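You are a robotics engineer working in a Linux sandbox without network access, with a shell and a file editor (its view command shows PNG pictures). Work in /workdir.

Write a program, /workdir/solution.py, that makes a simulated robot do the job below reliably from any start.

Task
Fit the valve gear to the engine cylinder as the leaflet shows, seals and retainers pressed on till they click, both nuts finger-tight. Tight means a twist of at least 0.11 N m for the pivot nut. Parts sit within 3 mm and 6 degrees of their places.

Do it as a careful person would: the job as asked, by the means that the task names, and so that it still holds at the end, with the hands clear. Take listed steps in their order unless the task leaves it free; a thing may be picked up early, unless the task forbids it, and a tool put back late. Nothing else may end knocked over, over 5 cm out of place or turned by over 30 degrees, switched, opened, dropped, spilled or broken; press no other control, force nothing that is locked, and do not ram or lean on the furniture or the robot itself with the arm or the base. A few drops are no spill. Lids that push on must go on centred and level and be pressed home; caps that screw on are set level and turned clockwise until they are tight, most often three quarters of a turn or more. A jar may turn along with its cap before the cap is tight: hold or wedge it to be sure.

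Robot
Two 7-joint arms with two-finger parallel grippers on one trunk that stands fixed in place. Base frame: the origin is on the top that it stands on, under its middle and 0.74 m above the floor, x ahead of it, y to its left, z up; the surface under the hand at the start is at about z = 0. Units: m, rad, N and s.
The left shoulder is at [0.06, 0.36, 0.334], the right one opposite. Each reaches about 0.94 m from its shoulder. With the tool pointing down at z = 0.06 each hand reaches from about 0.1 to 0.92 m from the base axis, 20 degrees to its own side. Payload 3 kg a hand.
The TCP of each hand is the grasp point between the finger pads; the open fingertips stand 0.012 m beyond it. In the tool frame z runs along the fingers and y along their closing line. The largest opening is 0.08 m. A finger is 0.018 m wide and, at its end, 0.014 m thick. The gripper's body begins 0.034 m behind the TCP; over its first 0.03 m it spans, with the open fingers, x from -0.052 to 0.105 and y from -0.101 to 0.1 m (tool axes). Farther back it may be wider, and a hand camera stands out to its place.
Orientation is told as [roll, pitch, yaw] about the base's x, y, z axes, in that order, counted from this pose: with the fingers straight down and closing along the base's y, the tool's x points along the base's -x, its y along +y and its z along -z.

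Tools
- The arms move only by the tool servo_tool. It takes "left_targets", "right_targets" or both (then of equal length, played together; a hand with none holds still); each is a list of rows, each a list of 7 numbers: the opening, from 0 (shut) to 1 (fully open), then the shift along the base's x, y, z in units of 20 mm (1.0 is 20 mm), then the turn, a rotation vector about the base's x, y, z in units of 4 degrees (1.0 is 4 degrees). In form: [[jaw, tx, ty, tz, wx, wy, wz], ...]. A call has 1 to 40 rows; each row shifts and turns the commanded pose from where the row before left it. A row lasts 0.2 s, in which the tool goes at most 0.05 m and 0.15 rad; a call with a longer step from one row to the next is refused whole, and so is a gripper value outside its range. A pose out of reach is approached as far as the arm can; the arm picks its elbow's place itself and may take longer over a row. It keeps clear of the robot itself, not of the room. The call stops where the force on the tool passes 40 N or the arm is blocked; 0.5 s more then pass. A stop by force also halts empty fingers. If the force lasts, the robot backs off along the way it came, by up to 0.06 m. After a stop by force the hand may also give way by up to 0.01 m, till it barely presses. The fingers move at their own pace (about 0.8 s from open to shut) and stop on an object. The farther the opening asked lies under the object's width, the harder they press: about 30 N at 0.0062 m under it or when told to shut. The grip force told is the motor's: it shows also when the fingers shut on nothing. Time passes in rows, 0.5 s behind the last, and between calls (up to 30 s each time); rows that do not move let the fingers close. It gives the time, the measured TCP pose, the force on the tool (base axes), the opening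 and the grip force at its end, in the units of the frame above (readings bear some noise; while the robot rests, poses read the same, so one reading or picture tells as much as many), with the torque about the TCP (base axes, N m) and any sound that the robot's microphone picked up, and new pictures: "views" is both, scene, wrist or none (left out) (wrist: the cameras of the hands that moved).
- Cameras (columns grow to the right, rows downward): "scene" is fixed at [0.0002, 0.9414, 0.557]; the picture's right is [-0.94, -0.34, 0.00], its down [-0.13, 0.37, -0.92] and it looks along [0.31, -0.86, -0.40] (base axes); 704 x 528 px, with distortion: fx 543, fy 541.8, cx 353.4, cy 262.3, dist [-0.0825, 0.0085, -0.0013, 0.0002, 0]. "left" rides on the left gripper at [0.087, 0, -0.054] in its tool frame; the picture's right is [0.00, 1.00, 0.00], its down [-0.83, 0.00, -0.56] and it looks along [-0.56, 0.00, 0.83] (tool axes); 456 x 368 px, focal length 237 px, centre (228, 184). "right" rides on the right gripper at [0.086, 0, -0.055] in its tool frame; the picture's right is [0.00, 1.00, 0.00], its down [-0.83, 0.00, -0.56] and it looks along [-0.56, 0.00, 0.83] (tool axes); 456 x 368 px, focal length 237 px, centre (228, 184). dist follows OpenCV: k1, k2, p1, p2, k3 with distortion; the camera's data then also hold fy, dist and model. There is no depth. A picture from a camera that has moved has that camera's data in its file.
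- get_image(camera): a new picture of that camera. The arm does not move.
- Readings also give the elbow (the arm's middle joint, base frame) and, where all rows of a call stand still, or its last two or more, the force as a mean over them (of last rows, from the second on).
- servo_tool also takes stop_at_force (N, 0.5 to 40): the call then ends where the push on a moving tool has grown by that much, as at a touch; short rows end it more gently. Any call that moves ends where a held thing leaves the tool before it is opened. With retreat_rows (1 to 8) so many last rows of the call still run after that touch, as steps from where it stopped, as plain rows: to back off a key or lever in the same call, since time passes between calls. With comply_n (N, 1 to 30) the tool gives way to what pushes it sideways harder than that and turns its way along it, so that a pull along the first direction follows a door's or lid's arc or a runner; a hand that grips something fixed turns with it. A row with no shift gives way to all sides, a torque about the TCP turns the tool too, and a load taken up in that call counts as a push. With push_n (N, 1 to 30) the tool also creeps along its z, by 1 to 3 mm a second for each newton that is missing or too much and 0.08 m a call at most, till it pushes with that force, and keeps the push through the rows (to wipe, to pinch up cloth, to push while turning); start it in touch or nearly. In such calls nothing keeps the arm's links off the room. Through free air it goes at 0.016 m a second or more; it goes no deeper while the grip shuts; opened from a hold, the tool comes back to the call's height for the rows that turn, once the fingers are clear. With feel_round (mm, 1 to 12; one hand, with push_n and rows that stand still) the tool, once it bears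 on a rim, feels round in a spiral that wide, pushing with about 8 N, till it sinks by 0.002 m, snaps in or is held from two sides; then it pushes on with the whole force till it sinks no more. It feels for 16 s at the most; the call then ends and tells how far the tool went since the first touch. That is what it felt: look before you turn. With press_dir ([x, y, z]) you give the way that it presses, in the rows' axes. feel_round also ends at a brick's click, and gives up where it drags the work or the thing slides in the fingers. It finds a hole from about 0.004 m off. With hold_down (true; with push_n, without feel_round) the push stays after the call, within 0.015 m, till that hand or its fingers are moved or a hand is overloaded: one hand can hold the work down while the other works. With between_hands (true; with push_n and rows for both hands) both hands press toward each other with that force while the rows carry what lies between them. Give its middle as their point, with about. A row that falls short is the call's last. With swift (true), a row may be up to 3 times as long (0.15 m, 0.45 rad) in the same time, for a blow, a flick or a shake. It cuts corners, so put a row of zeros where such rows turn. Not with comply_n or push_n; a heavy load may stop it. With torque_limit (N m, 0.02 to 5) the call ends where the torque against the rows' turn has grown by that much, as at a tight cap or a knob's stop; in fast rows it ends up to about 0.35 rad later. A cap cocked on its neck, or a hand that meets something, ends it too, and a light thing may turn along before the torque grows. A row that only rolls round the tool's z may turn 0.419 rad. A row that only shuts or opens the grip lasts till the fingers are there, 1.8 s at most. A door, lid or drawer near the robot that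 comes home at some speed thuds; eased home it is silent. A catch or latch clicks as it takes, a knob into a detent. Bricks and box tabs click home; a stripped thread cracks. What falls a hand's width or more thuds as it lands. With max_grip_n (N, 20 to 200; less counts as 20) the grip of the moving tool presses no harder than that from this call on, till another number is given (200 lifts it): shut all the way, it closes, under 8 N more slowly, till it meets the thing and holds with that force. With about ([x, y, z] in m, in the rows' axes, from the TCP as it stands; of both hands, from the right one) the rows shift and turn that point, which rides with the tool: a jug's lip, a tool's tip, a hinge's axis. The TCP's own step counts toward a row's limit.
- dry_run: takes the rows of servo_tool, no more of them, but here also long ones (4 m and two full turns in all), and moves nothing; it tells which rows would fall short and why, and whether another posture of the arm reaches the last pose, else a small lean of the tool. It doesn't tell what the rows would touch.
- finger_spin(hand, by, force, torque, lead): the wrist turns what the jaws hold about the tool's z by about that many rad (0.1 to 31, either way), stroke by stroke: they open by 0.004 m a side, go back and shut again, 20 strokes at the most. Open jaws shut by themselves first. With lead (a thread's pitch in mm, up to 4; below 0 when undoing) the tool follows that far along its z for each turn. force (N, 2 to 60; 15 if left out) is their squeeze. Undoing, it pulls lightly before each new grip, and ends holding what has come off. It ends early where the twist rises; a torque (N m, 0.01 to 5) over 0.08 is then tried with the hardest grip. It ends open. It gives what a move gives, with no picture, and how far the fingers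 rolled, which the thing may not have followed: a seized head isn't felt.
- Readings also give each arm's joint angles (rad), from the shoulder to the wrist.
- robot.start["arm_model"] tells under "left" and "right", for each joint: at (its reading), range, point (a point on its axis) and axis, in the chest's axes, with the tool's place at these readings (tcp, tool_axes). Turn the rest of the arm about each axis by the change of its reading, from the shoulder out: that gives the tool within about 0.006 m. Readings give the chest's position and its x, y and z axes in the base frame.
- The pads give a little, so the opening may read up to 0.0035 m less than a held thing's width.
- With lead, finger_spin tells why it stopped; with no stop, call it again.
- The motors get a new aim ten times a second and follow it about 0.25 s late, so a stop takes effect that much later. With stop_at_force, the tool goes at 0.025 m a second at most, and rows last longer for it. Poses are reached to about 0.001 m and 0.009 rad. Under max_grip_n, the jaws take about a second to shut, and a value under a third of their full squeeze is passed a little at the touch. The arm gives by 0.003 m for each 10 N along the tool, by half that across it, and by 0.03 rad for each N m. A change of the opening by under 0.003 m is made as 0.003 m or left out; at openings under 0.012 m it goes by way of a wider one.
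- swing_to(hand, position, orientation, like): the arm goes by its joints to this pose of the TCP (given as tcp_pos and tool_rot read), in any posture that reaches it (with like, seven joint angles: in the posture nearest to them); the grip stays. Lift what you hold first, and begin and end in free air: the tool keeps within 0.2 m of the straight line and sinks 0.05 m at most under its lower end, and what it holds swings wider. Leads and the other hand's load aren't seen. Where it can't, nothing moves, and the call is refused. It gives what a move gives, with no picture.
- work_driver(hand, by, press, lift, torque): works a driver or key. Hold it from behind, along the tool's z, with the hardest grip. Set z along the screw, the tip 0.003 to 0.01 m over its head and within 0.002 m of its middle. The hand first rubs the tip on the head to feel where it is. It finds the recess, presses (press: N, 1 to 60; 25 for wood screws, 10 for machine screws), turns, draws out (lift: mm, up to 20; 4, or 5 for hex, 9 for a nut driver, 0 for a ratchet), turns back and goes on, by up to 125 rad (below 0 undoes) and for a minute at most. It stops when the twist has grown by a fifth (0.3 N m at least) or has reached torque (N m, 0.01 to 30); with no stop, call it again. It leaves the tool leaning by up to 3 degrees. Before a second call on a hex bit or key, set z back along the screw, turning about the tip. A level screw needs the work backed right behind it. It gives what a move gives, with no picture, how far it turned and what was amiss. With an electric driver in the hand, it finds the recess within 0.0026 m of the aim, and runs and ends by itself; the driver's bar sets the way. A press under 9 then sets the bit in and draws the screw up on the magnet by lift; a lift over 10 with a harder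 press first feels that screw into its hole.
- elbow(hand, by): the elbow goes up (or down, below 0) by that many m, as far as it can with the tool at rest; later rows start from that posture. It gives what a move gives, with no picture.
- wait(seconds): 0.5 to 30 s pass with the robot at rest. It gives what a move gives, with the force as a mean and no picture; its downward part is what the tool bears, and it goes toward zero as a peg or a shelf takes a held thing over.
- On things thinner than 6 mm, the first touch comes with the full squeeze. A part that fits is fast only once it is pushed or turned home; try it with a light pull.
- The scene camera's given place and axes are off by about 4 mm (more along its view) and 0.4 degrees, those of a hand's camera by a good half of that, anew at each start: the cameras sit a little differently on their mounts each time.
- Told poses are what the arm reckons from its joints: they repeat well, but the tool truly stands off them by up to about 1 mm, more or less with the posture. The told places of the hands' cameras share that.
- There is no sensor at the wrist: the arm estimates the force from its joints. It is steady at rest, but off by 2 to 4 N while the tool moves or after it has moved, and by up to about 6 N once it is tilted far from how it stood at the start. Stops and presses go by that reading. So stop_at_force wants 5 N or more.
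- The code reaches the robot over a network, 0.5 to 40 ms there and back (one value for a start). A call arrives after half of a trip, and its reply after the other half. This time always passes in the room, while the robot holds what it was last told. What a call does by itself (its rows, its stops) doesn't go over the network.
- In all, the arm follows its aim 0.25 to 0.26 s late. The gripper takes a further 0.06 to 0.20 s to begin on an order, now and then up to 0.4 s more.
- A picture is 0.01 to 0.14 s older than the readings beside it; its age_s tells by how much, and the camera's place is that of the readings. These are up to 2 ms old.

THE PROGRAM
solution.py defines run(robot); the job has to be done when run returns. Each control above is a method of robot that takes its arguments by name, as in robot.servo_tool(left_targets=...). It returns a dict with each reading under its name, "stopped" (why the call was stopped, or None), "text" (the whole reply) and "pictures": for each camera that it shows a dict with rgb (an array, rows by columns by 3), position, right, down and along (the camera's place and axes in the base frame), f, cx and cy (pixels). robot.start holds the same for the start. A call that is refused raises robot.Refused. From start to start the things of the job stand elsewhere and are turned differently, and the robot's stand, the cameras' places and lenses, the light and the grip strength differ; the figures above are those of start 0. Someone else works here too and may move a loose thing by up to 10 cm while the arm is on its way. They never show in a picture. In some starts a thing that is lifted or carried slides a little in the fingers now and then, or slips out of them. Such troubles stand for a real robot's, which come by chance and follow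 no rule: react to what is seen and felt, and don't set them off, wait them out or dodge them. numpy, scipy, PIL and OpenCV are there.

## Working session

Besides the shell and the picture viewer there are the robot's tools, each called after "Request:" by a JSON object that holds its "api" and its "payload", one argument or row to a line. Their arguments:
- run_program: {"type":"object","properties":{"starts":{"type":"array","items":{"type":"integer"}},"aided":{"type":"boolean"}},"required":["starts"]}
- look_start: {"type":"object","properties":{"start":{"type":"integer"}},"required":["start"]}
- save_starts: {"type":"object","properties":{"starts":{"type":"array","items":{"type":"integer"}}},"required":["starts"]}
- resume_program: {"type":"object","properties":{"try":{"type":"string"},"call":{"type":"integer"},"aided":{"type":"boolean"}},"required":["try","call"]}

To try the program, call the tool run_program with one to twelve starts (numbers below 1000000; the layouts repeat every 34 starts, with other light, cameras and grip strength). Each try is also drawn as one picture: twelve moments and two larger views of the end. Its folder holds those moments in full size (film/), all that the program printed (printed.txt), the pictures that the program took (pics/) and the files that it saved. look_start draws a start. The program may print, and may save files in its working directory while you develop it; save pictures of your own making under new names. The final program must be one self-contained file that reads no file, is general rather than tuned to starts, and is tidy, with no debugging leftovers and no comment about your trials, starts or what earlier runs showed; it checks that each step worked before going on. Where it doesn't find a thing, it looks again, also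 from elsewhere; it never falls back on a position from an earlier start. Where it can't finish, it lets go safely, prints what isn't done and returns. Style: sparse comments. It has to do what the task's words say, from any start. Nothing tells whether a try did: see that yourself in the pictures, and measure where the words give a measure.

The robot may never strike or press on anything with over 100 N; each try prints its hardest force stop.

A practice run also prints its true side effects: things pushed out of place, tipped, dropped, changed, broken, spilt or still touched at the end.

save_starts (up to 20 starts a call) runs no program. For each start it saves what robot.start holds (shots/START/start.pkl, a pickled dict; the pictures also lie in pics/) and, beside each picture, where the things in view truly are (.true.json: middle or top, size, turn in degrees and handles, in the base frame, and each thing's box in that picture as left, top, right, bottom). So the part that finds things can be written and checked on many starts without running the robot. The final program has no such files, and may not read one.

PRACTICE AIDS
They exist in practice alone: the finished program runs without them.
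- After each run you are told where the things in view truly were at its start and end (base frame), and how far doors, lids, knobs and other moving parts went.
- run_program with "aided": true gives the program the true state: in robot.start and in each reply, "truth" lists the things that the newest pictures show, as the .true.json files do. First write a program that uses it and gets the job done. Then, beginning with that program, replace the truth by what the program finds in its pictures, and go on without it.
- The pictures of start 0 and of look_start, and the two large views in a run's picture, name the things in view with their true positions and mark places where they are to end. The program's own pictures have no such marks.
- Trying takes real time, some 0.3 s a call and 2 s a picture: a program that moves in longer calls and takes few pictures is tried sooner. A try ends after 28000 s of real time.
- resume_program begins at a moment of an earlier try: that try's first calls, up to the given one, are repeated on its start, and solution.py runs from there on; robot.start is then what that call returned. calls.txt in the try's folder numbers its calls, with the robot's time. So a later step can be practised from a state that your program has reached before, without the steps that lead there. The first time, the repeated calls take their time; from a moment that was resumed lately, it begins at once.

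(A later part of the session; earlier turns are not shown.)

```bash
cd /workdir; cat src/10_geom.py src/20_shape.py src/35_body.py
```

```text
"""Fits seals, springs, retainers, push rods, rocker arms and nuts to the engine cylinder."""
import collections
import contextlib
import functools
import itertools
import operator

import cv2
import numpy as np
from scipy import ndimage
from scipy.spatial import KDTree
from scipy.spatial.distance import cdist
from scipy.spatial.transform import Rotation

MM = 0.001
UP = np.array([0.0, 0.0, 1.0])
FINGERS_DOWN = np.diag([-1.0, 1.0, -1.0])
WIDEST = 0.08


class Trouble(Exception):
    """A step did not work out."""


class Lost(Trouble):
    """A part is not where it was thought to be."""


class Slip(Lost):
    """A part has left the fingers."""


def turn(*vector):
    return Rotation.from_rotvec(vector).as_matrix()


def turn_of(matrix):
    return Rotation.from_matrix(matrix).as_rotvec()


def attitude(yaw=0.0, pitch=0.0, roll=0.0):
    return turn(0, 0, yaw) @ turn(0, pitch, 0) @ turn(roll, 0, 0) @ FINGERS_DOWN


def wrap(angle):
    return (angle + np.pi) % (2 * np.pi) - np.pi


def norm(vectors):
    return np.linalg.norm(vectors, axis=-1)


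def unit(vectors):
    return vectors / np.maximum(norm(vectors), 1e-12)[..., None]


def circle(count):
    angles = np.linspace(0, 2 * np.pi, count, endpoint=False)
    return np.c_[np.cos(angles), np.sin(angles), np.zeros(count)]


class Pose:
    def __init__(self, place=(0, 0, 0), axes=np.eye(3)):
        self.p, self.R = np.array(place, float), np.array(axes, float)

    @staticmethod
    def flat(x, y, z=0.0, yaw=0.0):
        return Pose((x, y, z), turn(0, 0, yaw))

    @staticmethod
    def step(six):
        return Pose(six[:3], turn(*six[3:6]))

    @property
    def yaw(self):
        return np.arctan2(self.R[1, 0], self.R[0, 0])

    def __matmul__(self, other):
        return Pose(self(other.p), self.R @ other.R)

    def __call__(self, points):
        return np.asarray(points) @ self.R.T + self.p

    def inverse(self):
        return Pose(-self.R.T @ self.p, self.R.T)

    def shifted(self, by):
        return Pose(self.p + by, self.R)

    def raised(self, by):
        return self.shifted(by * UP)


def between(start, end, step=0.04, swing=0.12):
    shift, twist = end.p - start.p, turn_of(end.R @ start.R.T)
    count = int(max(1, np.ceil(norm(shift) / step), np.ceil(norm(twist) / swing)))
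    return [Pose(start.p + share * shift, turn(*share * twist) @ start.R)
            for share in np.arange(1, count + 1) / count]


class Shape:
    """The visible edges of a rigid thing, built from sizes in mm.

    An edge's sign is +1 where its outer side is the brighter one, 0 where that is open.
    """

    def __init__(self):
        self.fixed, self.walls, self.posts, self.prisms, self.hulls = [], [], [], [], []

    def _add(self, points, along, outward, sign):
        columns = np.broadcast_arrays(np.array(points) * MM, along, outward)
        self.fixed.append(np.c_[np.hstack(columns), np.full(len(points), sign)])
        return self

    def ring(self, x, y, z, radius, sign=0):
        outward = circle(int(np.clip(4 * radius, 16, 40)))
        return self._add(radius * outward + (x, y, z), np.cross(UP, outward), outward, sign)

    def line(self, start, end, sign=0, pitch=4):
        start, end = np.array(start, float), np.array(end, float)
        count = max(2, int(norm(end - start) / pitch))
        points = start + (end - start) * ((np.arange(count) + 0.5) / count)[:, None]
        along = unit(end - start)
        outward = np.cross(along, UP) if abs(along[2]) < 0.9 else unit(start * (1, 1, 0))
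        return self._add(points, along, outward, sign)

    def outline(self, corners, z, sign=0, pitch=4, skip=0.0):
        """Corners go anticlockwise; skip leaves out that much at each one."""
        corners = np.c_[corners, np.full(len(corners), z)]
        for start, end in zip(corners, np.roll(corners, -1, 0)):
            gap = skip * unit(end - start)
            self.line(start + gap, end - gap, sign, pitch)
        return self

    def wall(self, x, y, low, high, radius, sign=0, pitch=2.5):
        for z in np.linspace(low, high, max(2, int((high - low) / pitch))):
            self.walls.append([x * MM, y * MM, z * MM, radius * MM, sign])
        return self

    def post(self, x, y, low, high, radius):
        self.posts.append(np.array([x, y, low + 0.3, high - 0.3, radius - 0.3]) * MM)
        self.hulls.append(np.vstack([radius * circle(16) + (x, y, z) for z in (low, high)]) * MM)
        return self

    def prism(self, corners, low, high):
        corners = np.c_[corners, np.full(len(corners), low)] * MM
        normals = np.r_[unit(np.cross(np.roll(corners, -1, 0) - corners, UP)), [UP, -UP]]
        levels = np.r_[np.sum(normals[:-2] * corners, 1), high * MM, -low * MM]
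        self.prisms.append((normals, levels - 0.3 * MM))
        self.hulls.append(np.r_[corners, corners + (high - low) * MM * UP])
        return self

    def shade(self, other, offset):
        """Lets another shape, standing at the offset, hide this one's edges."""
        x, y, z = offset
        self.posts += [post + (x, y, z, z, 2 * MM) for post in other.posts]
        self.prisms += [(normals, levels + normals @ offset + 2 * MM) for normals, levels in other.prisms]

    def hides(self, points, eye):
        rays = eye - points
        rays[np.abs(rays) < 1e-9] = 1e-9
        hidden = np.zeros(len(points), bool)
        for x, y, low, high, radius in self.posts:
            offset = points[:, :2] - (x, y)
            a = np.sum(rays[:, :2] ** 2, 1)
            b = np.sum(offset * rays[:, :2], 1)
            root = b * b - a * (np.sum(offset ** 2, 1) - radius ** 2)
            half = np.sqrt(np.maximum(root, 0))
            ends = (np.array([[low], [high]]) - points[:, 2]) / rays[:, 2]
            enter = np.maximum((-b - half) / a, ends.min(0))
            leave = np.minimum((-b + half) / a, ends.max(0))
            hidden |= (leave > np.maximum(enter, 0) + 1e-4) & (enter < 1)
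        for normals, levels in self.prisms:
            slopes = rays @ normals.T + 1e-12
            ends = (levels - points @ normals.T) / slopes
            enter = np.where(slopes < 0, ends, -np.inf).max(1)
            leave = np.where(slopes > 0, ends, np.inf).min(1)
            hidden |= (leave > np.maximum(enter, 0) + 1e-4) & (enter < 1)
        return hidden

    def edges(self, eye):
        """Rows of point, tangent, outward direction and sign, as seen from the eye."""
        rows = list(self.fixed)
        if self.walls:
            walls = np.array(self.walls)
            toward = (eye - walls[:, :3]) * (1, 1, 0)
            cosine = np.minimum(walls[:, 3] / norm(toward), 1)[:, None]
            toward = unit(toward)
            for side in (1, -1):
                outward = cosine * toward + side * np.sqrt(1 - cosine ** 2) * np.cross(UP, toward)
                points = walls[:, :3] + walls[:, 3:4] * outward
                rows.append(np.c_[points, np.tile(UP, (len(walls), 1)), outward, walls[:, 4]])
        rows = np.vstack(rows)
        return rows[~self.hides(rows[:, :3], eye)]


def rectangle(x0, x1, half_width):
    return [(x1, -half_width), (x1, half_width), (x0, half_width), (x0, -half_width)]




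def balls(points, radius):
    points = np.reshape(points, (-1, 3))
    return np.c_[points, np.broadcast_to(radius, len(points))]


def chain(start, end, radius, pitch):
    return balls(np.linspace(start, end, int(norm(np.subtract(end, start)) / pitch) + 2), radius)


def crate(low, high, pitch=8):
    """Balls over the sides and the top of a box that is given in mm."""
    low, high = np.array(low) * MM, np.array(high) * MM
    ticks = [np.linspace(a, b, int((b - a) / MM / pitch) + 2) for a, b in zip(low, high)]
    points = np.stack(np.meshgrid(*ticks), -1).reshape(-1, 3)
    return balls(points[np.any(points == high, 1) | np.any(points[:, :2] == low[:2], 1)], MM)


def moved(solid, pose):
    return np.c_[pose(solid[:, :3]), solid[:, 3]]


def gap_between(some, others):
    return np.min(cdist(some[:, :3], others[:, :3]) - some[:, 3:] - others[:, 3], initial=1.0)


# Rounded boxes in the tool's frame (mm): the core's low corner, its high corner and the rounding.
FINGER_BOXES = np.array([(-8, 1, -6, 8, 13, 11, 1), (-8, 9, -14, 8, 19, -6, 2),
                         (-9, 12, -24, 9, 25, -16, 2), (-9, 6, -40, 9, 25, -27, 2)]) * MM
HAND_BOXES = np.array([(-14, -98, -107, 14, 98, -38, 5), (-17, -92, -107, 17, 92, -75, 5),
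                       (-20, -50, -107, 20, 50, -66, 6), (-51, -17, -80, 0, 17, -46, 1),
                       (94, 0, -66, 94, 0, -66, 18.5), (55, 0, -82, 78, 0, -76, 7),
                       (25, 0, -93, 55, 0, -86, 7), (0, 0, -260, 0, 0, -125, 44),
                       (-16, -82, -146, 16, 82, -130, 12)]) * MM


@functools.lru_cache(64)
def hand_boxes(opening):
    finger = FINGER_BOXES + np.array([0, 1, 0, 0, 1, 0, 0]) * opening / 2
    boxes = np.r_[finger, finger * (1, -1, 1, 1, -1, 1, 1), HAND_BOXES]
    return (boxes[:, :3] + boxes[:, 3:6]) / 2, np.abs(boxes[:, 3:6] - boxes[:, :3]) / 2, boxes[:, 6]


def hand_gap(tool, opening, solid):
    """The least distance from a hand to the balls, up to 0.03 m."""
    local = (solid[:, :3] - tool.p) @ tool.R
    near = np.all(np.abs(local - (0.03, 0, -0.145)) < (0.115, 0.135, 0.19) + solid[:, 3:], 1)
    middles, halves, rounding = hand_boxes(opening)
    beyond = np.maximum(np.abs(local[near, None] - middles) - halves, 0)
    gaps = np.sqrt(np.einsum("ijk,ijk->ij", beyond, beyond)) - rounding - solid[near, 3:]
    return gaps.min(initial=0.03)


def hand_depth(axes, opening):
    """How far the fingers, and how far the rest of the hand, reach down below the TCP."""
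    middles, halves, rounding = hand_boxes(opening)
    depths = halves @ np.abs(axes[2]) - middles @ axes[2] + rounding
    return depths[:8].max(), depths[8:].max()


ELBOW_UP = 0, -0.2, 0, 2.2, 0, 1.2, 0
ELBOW_ASIDE = 0.5, 0.4, -0.6, 2.0, -0.3, 1.0, 0
ELBOW_OUT = 1.1, -1.1, -1.45, 2.85, -1.3, 1.1, 0


class Body:
    """The kinematics of one arm."""

    def __init__(self, start, name, tool):
        model = start["arm_model"][name]
        chest = Pose(start["chest position"], np.transpose(start["chest axes"]))
        self.at, self.tool = np.array(model["at"]), tool
        self.low, self.high = np.transpose(model["range"])
        self.points, self.axes = chest(model["point"]), np.array(model["axis"]) @ chest.R.T
        self.crosses = np.array([np.cross(np.eye(3), axis) for axis in unit(self.axes)])
        self.shoulder = self.points[1]
        foot = self.shoulder * (1, 1, 0)
        self.stand_pieces = [chain(foot + 0.1 * UP, foot + 0.26 * UP, 0.06, 0.015),
                             np.vstack([chain(foot + (0, y, z), foot + (-0.08, y, z), radius, 0.02)
                                        for y, z, radius in ((0.035, 0, 0.065), (-0.035, 0, 0.065), (0, 0, 0.076),
                                                             (0, 0.025, 0.072), (0, 0.05, 0.068), (0, 0.075, 0.064))])]
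        self.stand = np.vstack(self.stand_pieces)

    def forward(self, joints):
        """The tool's pose, with a point on each joint's axis and that axis."""
        angles = (joints - self.at)[:, None, None]
        turns = np.eye(3) + np.sin(angles) * self.crosses \
            + (1 - np.cos(angles)) * (self.crosses @ self.crosses)
        shift, axes, points, lines = np.zeros(3), np.eye(3), [], []
        for point, line, rotation in zip(self.points, self.axes, turns):
            points.append(shift + axes @ point)
            lines.append(axes @ line)
            axes = axes @ rotation
            shift = points[-1] - axes @ point
        return Pose(shift, axes) @ self.tool, np.array(points), np.array(lines)

    def slack(self, joints):
        return np.minimum(joints - self.low, self.high - joints)

    def solve(self, goal, joints, ease=0.0, rounds=12):
        """Joint angles for the pose, or None; ease draws them away from their ends."""
        for count in range(rounds):
            tool, points, lines = self.forward(joints)
            error = np.r_[goal.p - tool.p, 0.3 * turn_of(goal.R @ tool.R.T)]
            easing = ease if count < rounds - 8 else 0.0
            if not easing and norm(error) < 0.001:
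                return joints
            slopes = np.c_[np.cross(lines, tool.p - points), 0.3 * lines].T
            inverse = slopes.T @ np.linalg.inv(slopes @ slopes.T + 2e-4 * np.eye(6))
            wish = easing * ((0.3 / (joints - self.low + 0.1)) ** 2
                             - (0.3 / (self.high - joints + 0.1)) ** 2
                             - joints * (0, 0, 0.1, 0, 0.1, 0, 0))
            change = inverse @ error
            if easing:
                idle = np.linalg.svd(slopes)[2][6]
                change += idle * np.clip(idle @ wish, -0.15, 0.15)
            change *= min(1, 0.5 / max(np.abs(change).max(), 1e-9))
            joints = np.clip(joints + change, self.low + 0.02, self.high - 0.02)
        return None

    def postures(self, goal):
        """Postures for the pose: with the elbow up, then with it swung out more and more."""
        offset = goal.p - self.shoulder
        for seed, way, ease in ((ELBOW_UP, 1, 0.7), (ELBOW_ASIDE, 1, 0), (ELBOW_ASIDE, -1, 0),
                                (ELBOW_OUT, 1, 0.7), (ELBOW_OUT, -1, 0.7)):
            joints = np.multiply(seed, way ** np.arange(1, 8))
            joints[0] += np.arctan2(offset[1], offset[0]) * np.sign(self.axes[0, 2])
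            tool, _, lines = self.forward(joints)
            middle = (self.low[6] + self.high[6]) / 2
            joints[6] = middle + wrap((goal.yaw - tool.yaw) * np.sign(lines[6, 2]) - middle)
            joints = self.solve(goal, np.clip(joints, self.low, self.high), ease, 20)
            if joints is not None:
                yield joints

    def routes(self, poses, solid):
        """Postures at the first pose from which the arm gets through them all, with their strain."""
        for joints in self.postures(poses[-1]):
            slack = 0.3
            for pose in poses[::-1]:
                joints = self.solve(pose, joints)
                if joints is None or self.links_gap(joints, solid) < 0.005:
                    break
                slack = min(slack, self.slack(joints).min())
            else:
                if slack > 0.04:
                    yield joints, (0.3 - slack) / 0.3 + 0.2 * abs(joints[2])

    def stages(self, start, end):
        """The way between two postures, cut into swings that keep the tool near a straight line."""
        first, *middle, last = [self.forward(joints)[0].p for joints in np.linspace(start, end, 5)]
        bulges = middle - np.linspace(first, last, 5)[1:-1]
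        if norm(bulges).max() < 0.14 and bulges[:, 2].min() > -0.035:
            return [end]
        return self.stages(start, (start + end) / 2) + self.stages((start + end) / 2, end)

    def forearm(self, points, lines):
        wrist, side = points[4], lines[5] * np.sign(self.axes[0, 2])
        back = lines[4] * np.sign(lines[4] @ (points[3] - wrist))
        return np.r_[chain(wrist - 0.005 * side, wrist + 0.075 * side, 0.053, 0.025),
                     chain(wrist + 0.075 * side, wrist + 0.06 * side + 0.2 * back, 0.04, 0.03),
                     chain(wrist, wrist + 0.2 * back, 0.045, 0.03),
                     chain(wrist + 0.2 * back, wrist + 0.31 * back, 0.06, 0.03),
                     chain(points[3] - 0.06 * lines[3], points[3] + 0.06 * lines[3], 0.062, 0.03)]

    def upper_arm(self, points, lines):
        return np.r_[chain(points[1] - 0.07 * lines[1], points[1] + 0.07 * lines[1], 0.06, 0.025),
                     chain(points[1], points[2], 0.062, 0.03)]

    def solid(self, joints):
        tool, points, lines = self.forward(joints)
        hand = np.r_[chain((0, -0.075, -0.075), (0, 0.075, -0.075), 0.06, 0.035),
                     balls([(0.09, 0, -0.07), (0, -0.04, -0.01), (0, 0.04, -0.01)], 0.035),
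                     chain((0, 0, -0.15), (0, 0, -0.26), 0.055, 0.04)]
        links = np.r_[self.upper_arm(points, lines), self.forearm(points, lines), moved(hand, tool)]
        return np.r_[self.stand, links + (0, 0, 0, 0.008)]

    def links_gap(self, joints, solid):
        """The least distance from the forearm to the balls, or from the hand to the shoulder."""
        tool, points, lines = self.forward(joints)
        links = self.forearm(points, lines)
        lowest = np.min(links[:, 2] - links[:, 3])
        return min(lowest - 0.015, gap_between(links, solid[solid[:, 2] + solid[:, 3] > lowest - 0.03]),
                   hand_gap(tool, WIDEST, self.upper_arm(points, lines)) - 0.015)
```

```bash
cd /workdir; cat src/37_parts.py src/40_arm.py src/45_sight.py
```

```text
def seal_shape():
    shape = Shape().ring(0, 0, 11, 6.2).ring(0, 0, 11, 3.5).ring(0, 0, 6, 6.2).ring(0, 0, 0, 7.25)
    shape.ring(0, 0, 0, 4.1).wall(0, 0, 1, 5, 7.3).wall(0, 0, 7.5, 10, 6.2)
    return shape.post(0, 0, 6, 11, 6.2).post(0, 0, 0, 6, 7.3)


def spring_shape():
    shape = Shape().ring(0, 0, 31.7, 11.7).ring(0, 0, 1.9, 11.7, 1).wall(0, 0, 3, 30, 11.6, 1)
    return shape.post(0, 0, 0, 31.7, 11.7)


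def retainer_shape():
    shape = Shape().ring(0, 0, 8.9, 12.5).ring(0, 0, 8.9, 3.5, 1).ring(0, 0, 4.8, 12.5)
    shape.ring(0, 0, 0, 7.1).ring(0, 0, 0, 3.9).wall(0, 0, 5.5, 8, 12.5).wall(0, 0, 1.5, 4, 8)
    return shape.post(0, 0, 4.8, 8.9, 12.5).post(0, 0, 0, 5.4, 7.3)


def rod_shape():
    shape = Shape().wall(0, 0, 2, 127, 3, pitch=4).ring(0, 0, 129, 3).ring(0, 0, 0, 3)
    return shape.post(0, 0, 0, 129, 3)


def rocker_shape():
    half = [(32.7, 3), (31, 5), (10, 9.05), (-29, 9.05), (-32.2, 7.8), (-33.3, 5)]
    top = half + [(x, -y) for x, y in half[::-1]]
    shape = Shape().outline(top, 11.8, pitch=2.5).ring(0, 0, 12, 4.15, 1).ring(-25, 0, 12, 6.05)
    shape.ring(0, 0, 8.3, 4.4, 1).ring(-25, 0, 2, 6.3).prism(top, 8.4, 11.8).post(-25, 0, 11, 15, 3.5)
    for y in (-9, 9):
        shape.line((-27, y, 0), (10, y, 0)).line((10, y, 0), (10, y, 8), pitch=2.5)
        shape.prism([(x, across + 0.9 * y) for x, across in rectangle(-27, 10, 0.9)], 0, 9)
    return shape


def nut_shape():
    corners = 9.1 * circle(6)[:, :2]
    shape = Shape().outline(corners, 16, pitch=2).ring(0, 0, 16, 4.15, 1).ring(0, 0, 1.1, 7.7, 1)
    shape.outline(corners, 4.3, 1, pitch=3).ring(0, 0, 0, 4.5, 1)
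    for corner in corners:
        shape.line((*corner, 5), (*corner, 15), pitch=3)
    return shape.prism(corners, 4.3, 16).post(0, 0, 0.6, 5, 7.5)


def column(radius, height):
    return chain((0, 0, radius * MM / 2), (0, 0, (height - 0.7 * radius) * MM), radius * MM, 0.004)


class Kind:
    """A sort of part, with its foot at the origin. Sizes are given in mm.

    From afar it is a patch of the first of its paints. It may lie rolled about its x by any of
    rolls (degrees), and looks the same after a turn about its z by period (0: after any turn).
    It is widest at the height waist, and is fitted with the TCP at hold above its foot. It goes on
    the post at seat, where its foot meets the post at the height entry and ends at the height rest.
    """

    def __init__(self, name, shape, solid, size, paints, patch, rolls, period, waist, hold, seat, entry, rest):
        self.name, self.shape, self.solid, self.paints, self.patch = name, shape, solid, paints, patch
        self.rolls, self.period = np.radians(rolls), np.radians(period)
        self.width, self.height = np.array(size) * MM
        self.hold, self.seat, self.entry, self.rest = np.array([hold, seat, entry, rest]) * MM
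        self.corners, self.middle, self.waist = np.vstack(shape.hulls), self.height / 2 * UP, waist * MM * UP

    def place(self, side, height=None):
        return Pose((self.seat, side * MM, self.rest if height is None else height))

    def standing(self, spot, axes):
        """Its pose on the bench with these axes and its middle over the spot."""
        return Pose(spot - (*(axes @ self.middle)[:2], np.min(self.corners @ axes[2])), axes)

    def lying(self, spot, yaw=0.0, roll=0.0, pitch=0.0):
        return self.standing(spot, turn(0, 0, yaw) @ turn(0, pitch, 0) @ turn(roll, 0, 0))

    def fallen(self, spot, axes):
        """The pose that it should come to rest in when let go with these axes."""
        if axes[2, 2] > 0.85 and self is not ROD:
            return self.lying(spot, Pose(spot, axes).yaw)
        return self.lying(spot, np.arctan2(axes[0, 2], -axes[1, 2]), np.pi / 2)

    def squared(self, held):
        """Of the poses in the hand that look alike, the one nearest to that of a plain grasp."""
        if self in (SPRING, ROD) and held.R[2, 2] > 0:
            held = held @ Pose(self.height * UP, turn(np.pi, 0, 0))
        angle = np.arctan2(-held.R[1, 0], held.R[1, 1])
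        return held @ Pose.flat(0, 0, 0, round(angle / self.period) * self.period if self.period else angle)


SEAL = Kind("seal", seal_shape(), column(7.5, 11), (15, 11), ("green", "brass"), (10, 10),
            rolls=(0, 90, 180), period=0, waist=3.5, hold=13, seat=VALVE, entry=151, rest=111)
SPRING = Kind("spring", spring_shape(), column(12.5, 33), (24, 33), ("dark",), (24, 24),
              rolls=(0, 90), period=0, waist=17, hold=32, seat=VALVE, entry=151, rest=105)
RETAINER = Kind("retainer", retainer_shape(), balls(np.r_[8.5 * circle(12), [(0, 0, 0)]] * MM + 0.005 * UP, 0.0045),
                (25, 9), ("steel",), (22, 22),
                rolls=(0, 90, 180), period=0, waist=6.8, hold=14, seat=VALVE, entry=151, rest=134.5)
ROD = Kind("push rod", rod_shape(), column(3, 129), (6, 129), ("steel",), (125, 6),
           rolls=(90,), period=0, waist=64.5, hold=122, seat=HOLE, entry=DECK, rest=20)
ROCKER = Kind("rocker arm", rocker_shape(), crate((-32, -8, 0), (32, 8, 13), 5), (18, 15), ("brass",), (62, 16),
              rolls=(0, 90, -90, 180), period=360, waist=9, hold=15, seat=STUD, entry=158.5, rest=142.5)
NUT = Kind("nut", nut_shape(), column(9, 16), (16, 16), ("dark",), (14, 14),
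           rolls=(0, 90, 180), period=60, waist=10, hold=21, seat=STUD, entry=167, rest=154)
PITCH = 1.25
KINDS = SEAL, SPRING, RETAINER, ROD, ROCKER, NUT

# What stands in the way, as convex pieces made of balls.
ENGINE_PIECES = [crate((-65, -70, 0), (65, 70, 11)), crate((-48, -49, 11), (48, 49, 110)),
                 crate((-20, -57, 20), (58, 57, 97))] \
    + [chain((x * MM, y * MM, 0.105), (x * MM, y * MM, top * MM), radius * MM, 0.004)
       for y in SIDES for x, top, radius in ((STUD, 148, 5.4), (STUD, 163, 4), (VALVE, 148, 3.3))]
HOLDER_PIECES = [crate((-29, -45, 0), (29, 45, 41))]
LEAFLET_PIECES = [np.r_[balls(on_leaflet(np.r_[-215:216:10], np.c_[0:266:10]) * MM, 0.004),
                        np.vstack([chain((0, y, 0), (0.17, y, z), 0.004, 0.012)
                                   for y in (-0.21, 0.21) for z in np.linspace(0, 0.25, 12)])]]
TRUNK_PIECES = [chain((0, 0, 0), (0, 0, 0.04), 0.047, 0.01), crate((-90, -28, 60), (62, 28, 95), 10),
                chain((0, 0, 0.09), (-0.05, 0, 0.7), 0.04, 0.02)]
# Two huge balls stand for the wall behind the engine and for the shelf that juts out above it.
AIR_FLOOR = balls((0.3, 0, -999.83), 1000.0)
ROOM = balls([(100.41, 0, 0.3), (60.39, 0, 80.6)], 100.0)


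class Thing:
    def __init__(self, kind, pose, merit=1.0):
        self.kind, self.pose, self.merit, self.moved = kind, pose, merit, False

    @property
    def solid(self):
        return moved(self.kind.solid, self.pose)

    @property
    def middle(self):
        return self.pose(self.kind.middle)

    @property
    def lowest(self):
        return self.pose(self.kind.corners)[:, 2].min()

    @property
    def upright(self):
        return self.pose.R[2, 2] > 0.99


# Folded out to the arm's own side, with the shoulder's bulge turned away from the work.
HOME = np.array([0.8, -0.45, -1.6, 1.95, -0.45, 1.2, -0.8])


class Arm:
    """One arm; fix corrects its camera's mount, and engine is where this arm finds the engine."""

    def __init__(self, robot, name):
        self.robot, self.name, self.jaw = robot, name, WIDEST
        self.fix, self.engine, self.load, self.heard, self.shaft = Pose(), None, None, "", []
        self.read(robot.start)
        self.aim = self.pose
        self.mount = self.pose.inverse() @ camera_pose(robot.start["pictures"][name])
        self.body = Body(robot.start, name, self.pose)
        self.parked = self.body.solid(HOME)

    def read(self, reply):
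        roll, pitch, yaw = reply[self.name + "_tool_rot"]
        self.pose = Pose(reply[self.name + "_tcp_pos"], attitude(yaw, pitch, roll))
        self.opening = reply[self.name + "_grip_width"]
        self.joints = np.array(reply[self.name + "_joint angles"])
        self.stopped = reply.get("stopped") or ""
        self.heard += str(reply.get("heard", ""))
        return reply

    def check_load(self):
        if self.load and ("left the tool" in self.stopped or self.opening < 0.002):
            self.load = None
            raise Slip("a part slipped out of the fingers")

    def rows(self, poses):
        return [[self.jaw / WIDEST, *((after.p - before.p) / 0.02).tolist(),
                 *(turn_of(after.R @ before.R.T) / np.radians(4)).tolist()]
                for before, after in zip([self.aim, *poses], poses)]

    def reaches(self, poses):
        return "short" not in self.robot.dry_run(**{self.name + "_targets": self.rows(poses)})["text"]

    def play(self, poses, **options):
        """Takes one row to each of the poses; tells whether the arm went through them all."""
        for first in range(0, len(poses), 40):
            batch = poses[first:first + 40]
            reply = self.read(self.robot.servo_tool(**{self.name + "_targets": self.rows(batch)}, **options))
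            cut_short = self.stopped or "out of reach" in reply["text"]
            if "row's line" in self.stopped:
                way = unit(batch[-1].p - self.aim.p)
                self.aim = self.aim.shifted(way * (way @ (self.pose.p - self.aim.p)))
            else:
                self.aim = self.pose if cut_short or "push_n" in options else batch[-1]
            self.check_load()
            if cut_short:
                return False
        return True

    def move(self, *targets, step=0.04, **options):
        poses = [self.aim]
        for target in targets:
            poses += between(poses[-1], target, step)
        return self.play(poses[1:], **options)

    def go(self, *targets, **options):
        """A move that must not meet anything."""
        if not self.move(*targets, **options) or norm(self.pose.p - self.aim.p) > 0.005:
            raise Trouble("the hand did not get through")

    def creep(self, *targets):
        """The same among the things on the bench, ready to stop at a touch."""
        self.go(*targets, step=0.02, stop_at_force=14)

    def sink(self, depth, force, step=0.001):
        """Goes straight down; tells whether that force stopped it on the way."""
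        return not self.move(self.aim.raised(-depth), step=step, stop_at_force=force)

    def feel_round(self, radius):
        self.play([self.aim] * 2, push_n=10, feel_round=radius)

    def swing(self, joints, pose=None):
        """Goes by the joints to the posture; tells whether it got there."""
        pose = pose or self.body.forward(joints)[0]
        angles = Rotation.from_matrix(pose.R @ FINGERS_DOWN).as_euler("xyz")
        try:
            self.read(self.robot.swing_to(hand=self.name, position=pose.p.tolist(),
                                          orientation=angles.tolist(), like=joints.tolist()))
        except self.robot.Refused:
            say('  refused', self.name, self.joints, joints)
            return False
        self.aim = self.pose if self.stopped or norm(self.pose.p - pose.p) > 0.005 else pose
        self.shaft = []
        self.check_load()
        return not self.stopped

    def withdraw(self):
        """Goes back up the way by which the hand came down."""
        if not self.load and self.jaw == 0:
            self.let_go(0.008)
        places = np.array([pose.p for pose in self.shaft[::-1]]).reshape(-1, 3)
        above = places[places[:, 2] > self.aim.p[2] + 0.005]
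        if len(above):
            here = [np.interp(self.aim.p[2], places[:, 2], column) for column in places.T]
            offset = (self.aim.p - here) * (1, 1, 0)
            self.move(self.aim.raised(0.005), *[Pose(place + offset, self.aim.R) for place in above], step=0.025)

    def spin(self, **options):
        reply = self.read(self.robot.finger_spin(hand=self.name, **options))
        self.aim, self.jaw = self.pose, self.opening
        return abs(reply["fingers rolled"])

    def settle(self, pose):
        """Comes down on the pose, anew till the arm sticks close enough to it."""
        aim = pose
        self.move(aim, step=0.005)
        for _ in range(5):
            miss = (pose.p - self.pose.p) * (1, 1, 0)
            if norm(miss) < 0.00035:
                break
            aim = aim.shifted(0.5 * miss)
            self.move(aim.raised(0.004), aim, step=0.002)

    def grip(self, width):
        self.jaw = float(np.clip(width, 0, WIDEST))
        self.play([self.aim])

    def let_go(self, room):
        self.load = None
        self.grip(self.opening + room)

    def look(self):
        return View(self.robot.get_image(camera=self.name)["pictures"][self.name], self)


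def sight_thing(thing, views, sway=0.003, twist=0.15, tilt=1e-6, lift=0.0007):
    """The part with its pose refined, and how well each picture's edges bear that out."""
    kind, middle = thing.kind, thing.middle

    def pose(values):
        axes = turn(*values[3:]) @ thing.pose.R
        return Pose(middle + values[:3] - axes @ kind.middle, axes)

    values, support = fit_edges(kind.shape, views, lambda values, view: view.camera.inverse() @ pose(values),
                                np.zeros(6), (sway, sway, lift, tilt, tilt, twist), search=True)
    return Thing(kind, pose(values)), support


def overlap(thing, view, spill=1.0):
    """How well the part's paints cover its outline in the picture, and nothing more."""
    kind = thing.kind
    hulls = [thing.pose(hull) for hull in kind.shape.hulls]
    labels = np.zeros(view.clear.shape, np.uint8)
    for index in np.argsort([-norm(hull.mean(0) - view.camera.p) for hull in hulls]):
        corners = cv2.convexHull(np.int32(8 * np.clip(view.project(hulls[index]), -2000, 2000)))
        cv2.fillConvexPoly(labels, corners, int(index % len(kind.paints)) + 1, shift=3)
    around = (cv2.dilate(labels, np.ones((17, 17))) > 0) & (labels == 0)
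    met = spilt = 0.0
    for label, name in enumerate(kind.paints, 1):
        paint = view.paints[name] * view.clear
        met, spilt = met + paint[labels == label].sum(), spilt + paint[around].sum()
    return met / (view.clear[labels > 0].sum() + spill * spilt + 10)


def judged(thing, views, **leeway):
    thing, support = sight_thing(thing, views, **leeway)
    return support.mean() + np.mean([overlap(thing, view) for view in views]), thing


def ways_to_lie(thing, views):
    """For each way in which the part may lie, its merit and its likeliest pose; the best first."""
    kind, ranking, merit = thing.kind, [], operator.itemgetter(0)
    for roll in kind.rolls:
        if kind in (ROD, ROCKER):
            yaws = thing.pose.yaw + np.array([0, np.pi])
        else:
            yaws = np.arange(0, 6.2, np.pi / 6) if np.sin(roll) > 0.5 else np.arange(0, kind.period + 0.01, 0.36)
        flat = max((judged(Thing(kind, kind.lying(thing.middle * (1, 1, 0), yaw, roll)), views) for yaw in yaws),
                   key=merit)
        options = [flat]
        for pitch in (-0.5, -0.2, 0, 0.2, 0.5):
            guess = kind.lying(flat[1].middle * (1, 1, 0), flat[1].pose.yaw, roll, pitch).raised(0.002)
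            score, propped = judged(Thing(kind, guess), views, tilt=0.15, lift=0.003)
            if propped.lowest > -0.002 and propped.pose.R[:, 2] @ flat[1].pose.R[:, 2] < 0.99:
                options.append((score - 0.15, propped))
        ranking.append(max(options, key=merit))
    return sorted(ranking, key=merit, reverse=True)


def sight_load(load, view):
    """The held part with its pose refined, and how well the picture bears that out.

    It is taken to sit as it did, unless the picture plainly shows that it has slid or tilted.
    """
    camera, fits = (view.arm.mount @ view.arm.fix).inverse(), []
    pivot = Pose((load.pose.p[0], 0, 0.006))

    def pose(values):
        return pivot @ Pose.step(values) @ pivot.inverse() @ load.pose

    for spread, search in ((7e-4, 5e-4, 2e-4, 0.003, 0.005, 0.02), False), ((0.002, 5e-4, 0.002, 0.003, 0.08, 0.02), True):
        values, support = fit_edges(load.kind.shape, [view], lambda values, _: camera @ pose(values),
                                    np.zeros(6), spread, (5, 3, 2, 1.5, 1.5), True, search)
        fits.append((Thing(load.kind, pose(values)), support[0]))
    sight_load.last = fits
    return fits[int(fits[1][1] > fits[0][1] + 0.12)]


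def sight_engine(engine, views, fitted):
    def pose(values):
        return engine.shifted(values)

    values, support = fit_edges(engine_shape(fitted), views,
                                lambda values, view: view.camera.inverse() @ pose(values),
                                np.zeros(3), [0.0006] * 3, (3, 2, 1.5, 1.5))
    return pose(values), support


def calibrate(engine, views, fitted=()):
    """The camera's offset on its mount and the engine's pose, from several pictures of it."""
    values, support = fit_edges(
        engine_shape(fitted), views, lambda values, view: (view.told @ Pose.step(values)).inverse() @ Pose.flat(*values[6:]),
        np.r_[np.zeros(6), engine.p, engine.yaw], [0.003] * 3 + [0.005] * 5 + [0.003, 0.02],
        (10, 7, 5, 3, 2, 1.5, 1.5))
    return Pose.step(values), Pose.flat(*values[6:]), support
```

```bash
cd /workdir; cat src/50_plan.py
```

```text
FREE_AIR = 0.18
LEAST_GAP = 0.002
NEAREST_ENGINE = 0.28


def crowding(gap):
    return 0.02 * (max(0.0, 0.012 - gap) / MM) ** 2


class Bench:
    """What is known of the things round the robot."""

    def __init__(self):
        self.engine = self.holder = self.leaflet = None
        self.loose, self.fitted, self.clutter = [], [], np.zeros((0, 4))

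    def free(self, kind):
        return [side for side in SIDES if (kind, side) not in self.fitted]

    def fixtures(self):
        pieces = TRUNK_PIECES + [moved(kind.solid, self.engine @ kind.place(side)) for kind, side in self.fitted]
        for some, pose in (ENGINE_PIECES, self.engine), (HOLDER_PIECES, self.holder), (LEAFLET_PIECES, self.leaflet):
            pieces += [moved(piece, pose) for piece in some if pose]
        return pieces

    def suspect(self):
        """The space above the clutter, where thin things may stand unseen."""
        feet = self.clutter[self.clutter[:, 2] < 0.01][::2, :3]
        return np.vstack([balls(feet + lift * UP, 0.025) for lift in (0.045, 0.09)])

    def solid(self, but=None):
        room = ROOM + (self.engine.p[0] if self.engine else NEAREST_ENGINE, 0, 0, 0)
        return np.vstack([room, self.clutter, *self.fixtures()]
                         + [thing.solid for thing in self.loose if thing is not but])


LEANS = -0.55, 0.9


def setting_lean(load):
    """The hand's lean at which the held part is best set down, and how far off its rest it is then."""
    sine, _, cosine = load.pose.R[:, 2] * (1, 1, -1)
    wanted = np.arctan2(sine, cosine)
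    if load.kind is ROD:
        wanted -= np.copysign(np.pi / 2, wanted + 0.2)
    lean = np.clip(wanted, *LEANS)
    rise = (attitude(0, lean) @ load.pose.R)[2, 2]
    return lean, np.arcsin(min(abs(rise), 1)) if load.kind is ROD else np.arccos(np.clip(rise, -1, 1))


class Grasp:
    """A way to take a thing; load is the thing in the tool's frame once the fingers are shut.

    The hand may stand turned by skew and shifted across its fingers, which then draw the thing in.
    """

    def __init__(self, thing, tcp, yaw, lean, skew=0.0, across=0.0):
        kind, axes = thing.kind, attitude(yaw, lean)
        self.width = np.ptp(thing.pose(kind.corners) @ axes[:, 1])
        self.opening = round(min(self.width + 0.013 + 2 * abs(across) + 0.04 * abs(skew), WIDEST), 3)
        fingers, rest = hand_depth(axes, self.opening)
        tcp = tcp + UP * max(0.0, thing.lowest + max(fingers + 0.001, rest + 0.004) - tcp[2])
        self.load = Thing(kind, kind.squared(Pose(tcp, axes).inverse() @ thing.pose))
        self.tool = Pose(tcp + turn(0, 0, yaw + skew)[:, 1] * across, attitude(yaw + skew, lean))
        self.cost = 3 * abs(skew) + 40 * abs(across) + (2 * abs(lean) if thing.upright else 0.0)
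        self.direct, self.arm, self.joints, self.path = False, None, None, None


def plain_grasps(thing):
    """Grasps in which the part can be fitted."""
    kind = thing.kind
    if thing.upright:
        period = np.pi if kind is ROCKER else kind.period or np.pi / 12
        for yaw, lean in itertools.product(np.arange(0, 6.28, period), (0, 0.25, -0.3, 0.5) if kind is ROD else (0,)):
            yield Grasp(thing, thing.pose(kind.hold * UP), thing.pose.yaw + yaw, lean)
    elif kind is ROD:
        for way, lean in itertools.product((1, -1), (0.9, 0.8)):
            along = way * thing.pose.R[:, 2]
            yield Grasp(thing, thing.middle - 0.06 * along, np.arctan2(-along[1], -along[0]), lean)


def other_grasps(thing, count=3000):
    """Grasps that serve to set a part upright, or to bring it out of a tight place."""
    kind, chance, up = thing.kind, np.random.default_rng(1), thing.pose.R[:, 2]
    tipped = kind is not ROCKER and abs(up[2]) < 0.99
    heading = np.arctan2(up[1], up[0]) if tipped else thing.pose.yaw
    for _ in range(count):
        along, across, skew = chance.uniform(-1, 1, 3) * (chance.random(3) < 0.55)
        lean, quarters = np.clip(chance.uniform(-0.7, 1.1), *LEANS), chance.integers(4)
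        if kind is ROD and quarters % 2:
            continue
        if kind is ROCKER or tipped:
            yaw, skew = heading + quarters * np.pi / 2, skew * (0.15 if quarters % 2 else 0.5 * (kind is ROCKER))
        else:
            yaw, skew = chance.uniform(0, 2 * np.pi), 0.0
        along *= 0.022 if kind in (ROCKER, ROD) and quarters % 2 == 0 else 0.004
        axes = attitude(yaw, lean)
        spare = max(WIDEST - 0.014 - np.ptp(thing.pose(kind.corners) @ axes[:, 1]) - 0.04 * abs(skew), 0)
        tcp = thing.pose(kind.waist) - 0.006 * axes[:, 2] + along * turn(0, 0, yaw)[:, 0]
        grasp = Grasp(thing, tcp, yaw, lean, skew, across * spare / 2)
        grasp.cost += 40 * abs(along) + 5 * max(setting_lean(grasp.load)[1] - 0.15, 0)
        yield grasp


def descent(tool, top, shift=(0.0, 0.0)):
    """Poses from the height top down to the tool's pose; higher up they stand off by the shift."""
    lifts = [lift for lift in (0.2, 0.14, 0.09, 0.06, 0.035, 0.015, 0.0) if tool.p[2] + lift < top - 0.02]
    return [tool.shifted(np.r_[np.clip((lift - 0.035) / 0.12, 0, 1) * np.array(shift), lift])
            for lift in [top - tool.p[2]] + lifts]


def travel_height(kind=None):
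    return FREE_AIR + 0.025 + max(kind.hold if kind else 0.0, 0.02)


class Planner:
    def __init__(self, bench, arms):
        self.bench, self.arms = bench, arms
        self.attempt, self.failures = None, collections.deque(maxlen=16)

    def other(self, arm):
        return self.arms[1 - self.arms.index(arm)]

    def obstacles(self, arm, but=None):
        return np.r_[self.bench.solid(but), self.other(arm).parked]

    def note_failure(self):
        """Makes the last choice of arm, pose and posture, and those like it, dearer."""
        if self.attempt:
            self.failures.append(self.attempt)
        self.attempt = None

    def way(self, arm, end, shunned):
        """Postures through which the arm swings to the end in free air, or None."""
        body, other, chance = arm.body, self.other(arm), np.random.default_rng(0)
        solid = np.r_[self.bench.solid(), other.body.solid(other.joints), AIR_FLOOR]
        solid = solid[solid[:, 2] + solid[:, 3] > FREE_AIR - 0.04]

        def leeway(joints):
            tool = body.forward(joints)[0]
            return min(hand_gap(tool, WIDEST, solid), body.links_gap(joints, solid),
                       gap_between(moved(arm.load.solid[::3], tool), solid) if arm.load else 1)

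        def free(start, stop):
            return all(all(norm(joints - spot) > 0.07 for spot in shunned)
                       and leeway(joints) > min(0.01, *[gap + 0.01 * norm(joints - at) for at, gap in ends])
                       for joints in chance.permutation(np.linspace(start, stop, int(norm(stop - start) / 0.12) + 3)))

        ends = [(joints, leeway(joints) - 0.003) for joints in (arm.joints, end)]
        if free(arm.joints, end):
            return body.stages(arm.joints, end)
        trees = [[arm.joints]], [[end]]
        for spread in np.linspace(0.1, 0.8, 1500):
            first, last = (tree[chance.integers(len(tree))][-1] for tree in trees)
            via = first + chance.random() * (last - first) + chance.normal(0, spread, 7)
            tool = body.forward(via)[0]
            if body.slack(via).min() < 0.08 or tool.R[2, 2] > -0.3 or tool.p[2] > 0.65 or leeway(via) < 0.012:
                continue
            links = [next((stops + [via] for stops in sorted(tree, key=lambda stops: norm(stops[-1] - via))[:3]
                           if free(stops[-1], via)), None) for tree in trees]
            if all(links):
                stops = [arm.joints]
                ahead = links[0][1:] + links[1][-2::-1]
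                while ahead:
                    skip = next((k for k in range(len(ahead) - 1, 0, -1) if free(stops[-1], ahead[k])), 0)
                    stops, ahead = stops + body.stages(stops[-1], ahead[skip]), ahead[skip + 1:]
                return stops[1:]
            for tree, link in zip(trees, links):
                tree.extend([link] if link else [])
        return None

    def viewpoint(self, arms, target, ranges, yaws, leans):
        """The first of these ways to aim a camera at the target that is open: arm, path and posture."""
        engine = self.bench.engine and self.bench.engine.inverse()
        solids = {arm: self.obstacles(arm) for arm in arms}
        for distance, lean, yaw, arm in itertools.product(ranges, leans, yaws, arms):
            axes = attitude(yaw, lean)
            eye = target - distance * axes @ arm.mount.R[:, 2]
            tool = Pose(eye - axes @ arm.mount.p, axes)
            if engine and target[2] < 0.05 and ENGINE.hides(engine([target]), engine(eye))[0]:
                continue
            path = descent(tool, travel_height()) if tool.p[2] < travel_height() - 0.02 else [tool]
            joints, cost = self.route(arm, path, WIDEST, solids[arm])
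            if cost < 1.0:
                return arm, path, joints
        return None

    def posture(self, arm, poses, solid, most=np.inf):
        """The best posture to start from and its cost, to which earlier failures add up to most."""
        best, goal = (None, np.inf), poses[-1]
        for joints, strain in arm.body.routes(poses, solid):
            strain += min(most, sum(0.5 + (norm(turn_of(tool.R @ goal.R.T)) < 0.2) for other, tool, at in self.failures
                                    if other is arm and norm((tool.p - goal.p)[:2]) < 0.04
                                    and np.abs(at - joints)[:4].max() < 0.8))
            best = min(best, (joints, strain), key=operator.itemgetter(1))
            if best[1] < 0.3:
                break
        return best

    def route(self, arm, poses, opening, solid):
        """The same, with the cost of the hand's coming close to things."""
        near_hand, gap = np.r_[solid, arm.body.stand], np.inf
        for pose in poses[::-1]:
            gap = min(gap, hand_gap(pose, opening, near_hand))
            if gap < LEAST_GAP:
                return None, np.inf
        joints, strain = self.posture(arm, poses, solid)
        return joints, strain + crowding(gap) + 2 * (hand_gap(poses[-1], opening, self.bench.suspect()) < 0)

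    def fitting(self, arm, load, side):
        """The best turn of a held part on its post, with the posture above it and the cost."""
        kind, held, solid, options = load.kind, load.pose, self.obstacles(arm), []
        for yaw in (0.0,) if kind is ROCKER else (0.0, np.pi):
            tool = self.bench.engine @ kind.place(side) @ Pose.flat(0, 0, 0, yaw) @ held.inverse()
            joints, cost = self.posture(arm, descent(tool, travel_height(kind)), solid, 1.2)
            if abs(tool.R[2, 0]) > 0.1 and hand_gap(tool, kind.width + 0.005, solid) < 0:
                cost = np.inf
            options.append((yaw, joints, cost + 0.6 * (tool.R[0, 0] > 0)))
        return min(options, key=lambda option: option[2])

    def roomy(self, thing, grasps):
        """The grasps that leave the hand room, each after the least that it can cost."""
        solid = np.vstack([self.bench.solid(thing)] + [arm.body.stand for arm in self.arms])
        solid = solid[norm(solid[:, :3] - thing.middle) < 0.33 + solid[:, 3]]
        options = []
        for grasp in grasps:
            if hand_gap(grasp.tool, grasp.opening, solid[::9]) > LEAST_GAP:
                gap = hand_gap(grasp.tool, grasp.opening, solid)
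                if gap > LEAST_GAP:
                    eye = grasp.tool.raised(0.035)(self.arms[0].mount.p)
                    local = self.bench.engine.inverse()
                    grasp.cost += 3 * ENGINE.hides(local([thing.middle]), local(eye))[0]
                    options.append((grasp.cost + crowding(gap) + 0.1 * grasp.tool.R[0, 0], grasp))
        return sorted(options, key=lambda option: option[0])

    def direct_grasp(self, thing, side, busy):
        """The cheapest grasp in which the arm can go on to fit the part, or None."""
        options = self.roomy(thing, plain_grasps(thing))
        best, least, fittings = None, 3.5, {}
        for arm in sorted(self.arms, key=lambda arm: arm is not busy):
            solid = self.obstacles(arm, thing)
            for bound, grasp in options:
                key = arm.name, *grasp.load.pose.R.round(2).flat
                if key not in fittings:
                    fittings[key] = self.fitting(arm, grasp.load, side)[2]
                extra = fittings[key] + 0.3 * (arm is not busy)
                if bound + extra + 0.3 < least:
                    path = descent(grasp.tool, travel_height(thing.kind))
                    joints, cost = self.route(arm, path, grasp.opening, solid)
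                    if grasp.cost + cost + extra < least:
                        best, least = grasp, grasp.cost + cost + extra
                        best.direct, best.arm, best.joints, best.path = True, arm, joints, path
        return best

    def any_grasp(self, thing):
        """The cheapest grasp from which the part can be set down better, or None."""
        options = self.roomy(thing, other_grasps(thing))
        base = min((arm.body.shoulder for arm in self.arms), key=lambda at: norm(at - thing.middle))
        outward = unit((thing.middle - base) * (1, 1, 0))
        shifts = [(0, 0)] + [(0.11 * turn(0, 0, angle) @ outward)[:2] for angle in (0, 0.9, -0.9)]
        solids = {arm: self.obstacles(arm, thing) for arm in self.arms}
        best, least = None, np.inf
        for bound, grasp in options[:30] + options[30::max(1, len(options) // 80)]:
            if bound + 0.5 > least:
                break
            for arm, solid in solids.items():
                if self.route(arm, [grasp.tool], grasp.opening, solid)[0] is None:
                    continue
                for shift in shifts:
                    path = descent(grasp.tool, travel_height(thing.kind), shift)
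                    joints, cost = self.route(arm, path, grasp.opening, solid)
                    cost += grasp.cost + 3 * np.hypot(*shift)
                    if cost < least:
                        best, least = grasp, cost
                        best.arm, best.joints, best.path = arm, joints, path
                    if cost < bound + 0.8:
                        break
        return best

    def staging(self, arm, side):
        """Where to set the held part down for a better grasp: the path, its posture and the part there."""
        load, kind, solid = arm.load, arm.load.kind, self.obstacles(arm)
        things = np.r_[solid[solid[:, 3] < 1], arm.body.stand]
        low = things[things[:, 2] - things[:, 3] < 0.04]
        tall = things[(things[:, 2] + things[:, 3] > 0.045) & (things[:, 2] < 0.2)]
        spots = self.bench.engine(block(range(-200, 141, 20), range(-280, 301, 20), (0,)))
        room = np.minimum(*[np.min(cdist(spots[:, :2], some[:, :2]) - some[:, 3], 1) / wanted
                            for some, wanted in ((low, 0.04 + kind.patch[0] * MM / 2), (tall, 0.13))])
        reach = np.min([norm((spots - each.body.shoulder)[:, :2]) for each in self.arms], 0)
        merit = np.minimum(room, 1.1) - 0.3 * norm(spots - arm.pose.p) - 5 * np.maximum(0.33 - reach, 0)
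        lean, options = setting_lean(load)[0], []
        for share, spot in itertools.product((1, 0.75, 0.4), spots[np.argsort(-merit)[:60:3]]):
            outward = spot - arm.body.shoulder
            for yaw in np.arctan2(outward[1], outward[0]) + np.array([0, 0.8, -0.8, 1.57, -1.57, 2.4, -2.4, np.pi]):
                axes = attitude(yaw, share * lean)
                tool = kind.standing(spot, axes @ load.pose.R) @ load.pose.inverse()
                fingers, rest = hand_depth(axes, arm.opening + 0.012)
                tool = tool.raised(max(0.0, spot[2] + max(fingers, rest + 0.003) - tool.p[2]))
                path = descent(tool, travel_height(kind))
                joints, cost = self.route(arm, path, arm.opening + 0.012, solid)
                if cost > 0.8 or gap_between(moved(load.solid, tool), low) < 0.015:
                    continue
                thing = Thing(kind, kind.fallen(spot, tool.R @ load.pose.R))
                options.append((path, joints, thing))
                if len(options) > 20 or not (thing.upright or kind is ROD) or self.direct_grasp(thing, side, arm):
                    return options[0 if len(options) > 20 else -1]
        return options[0] if options else None
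```

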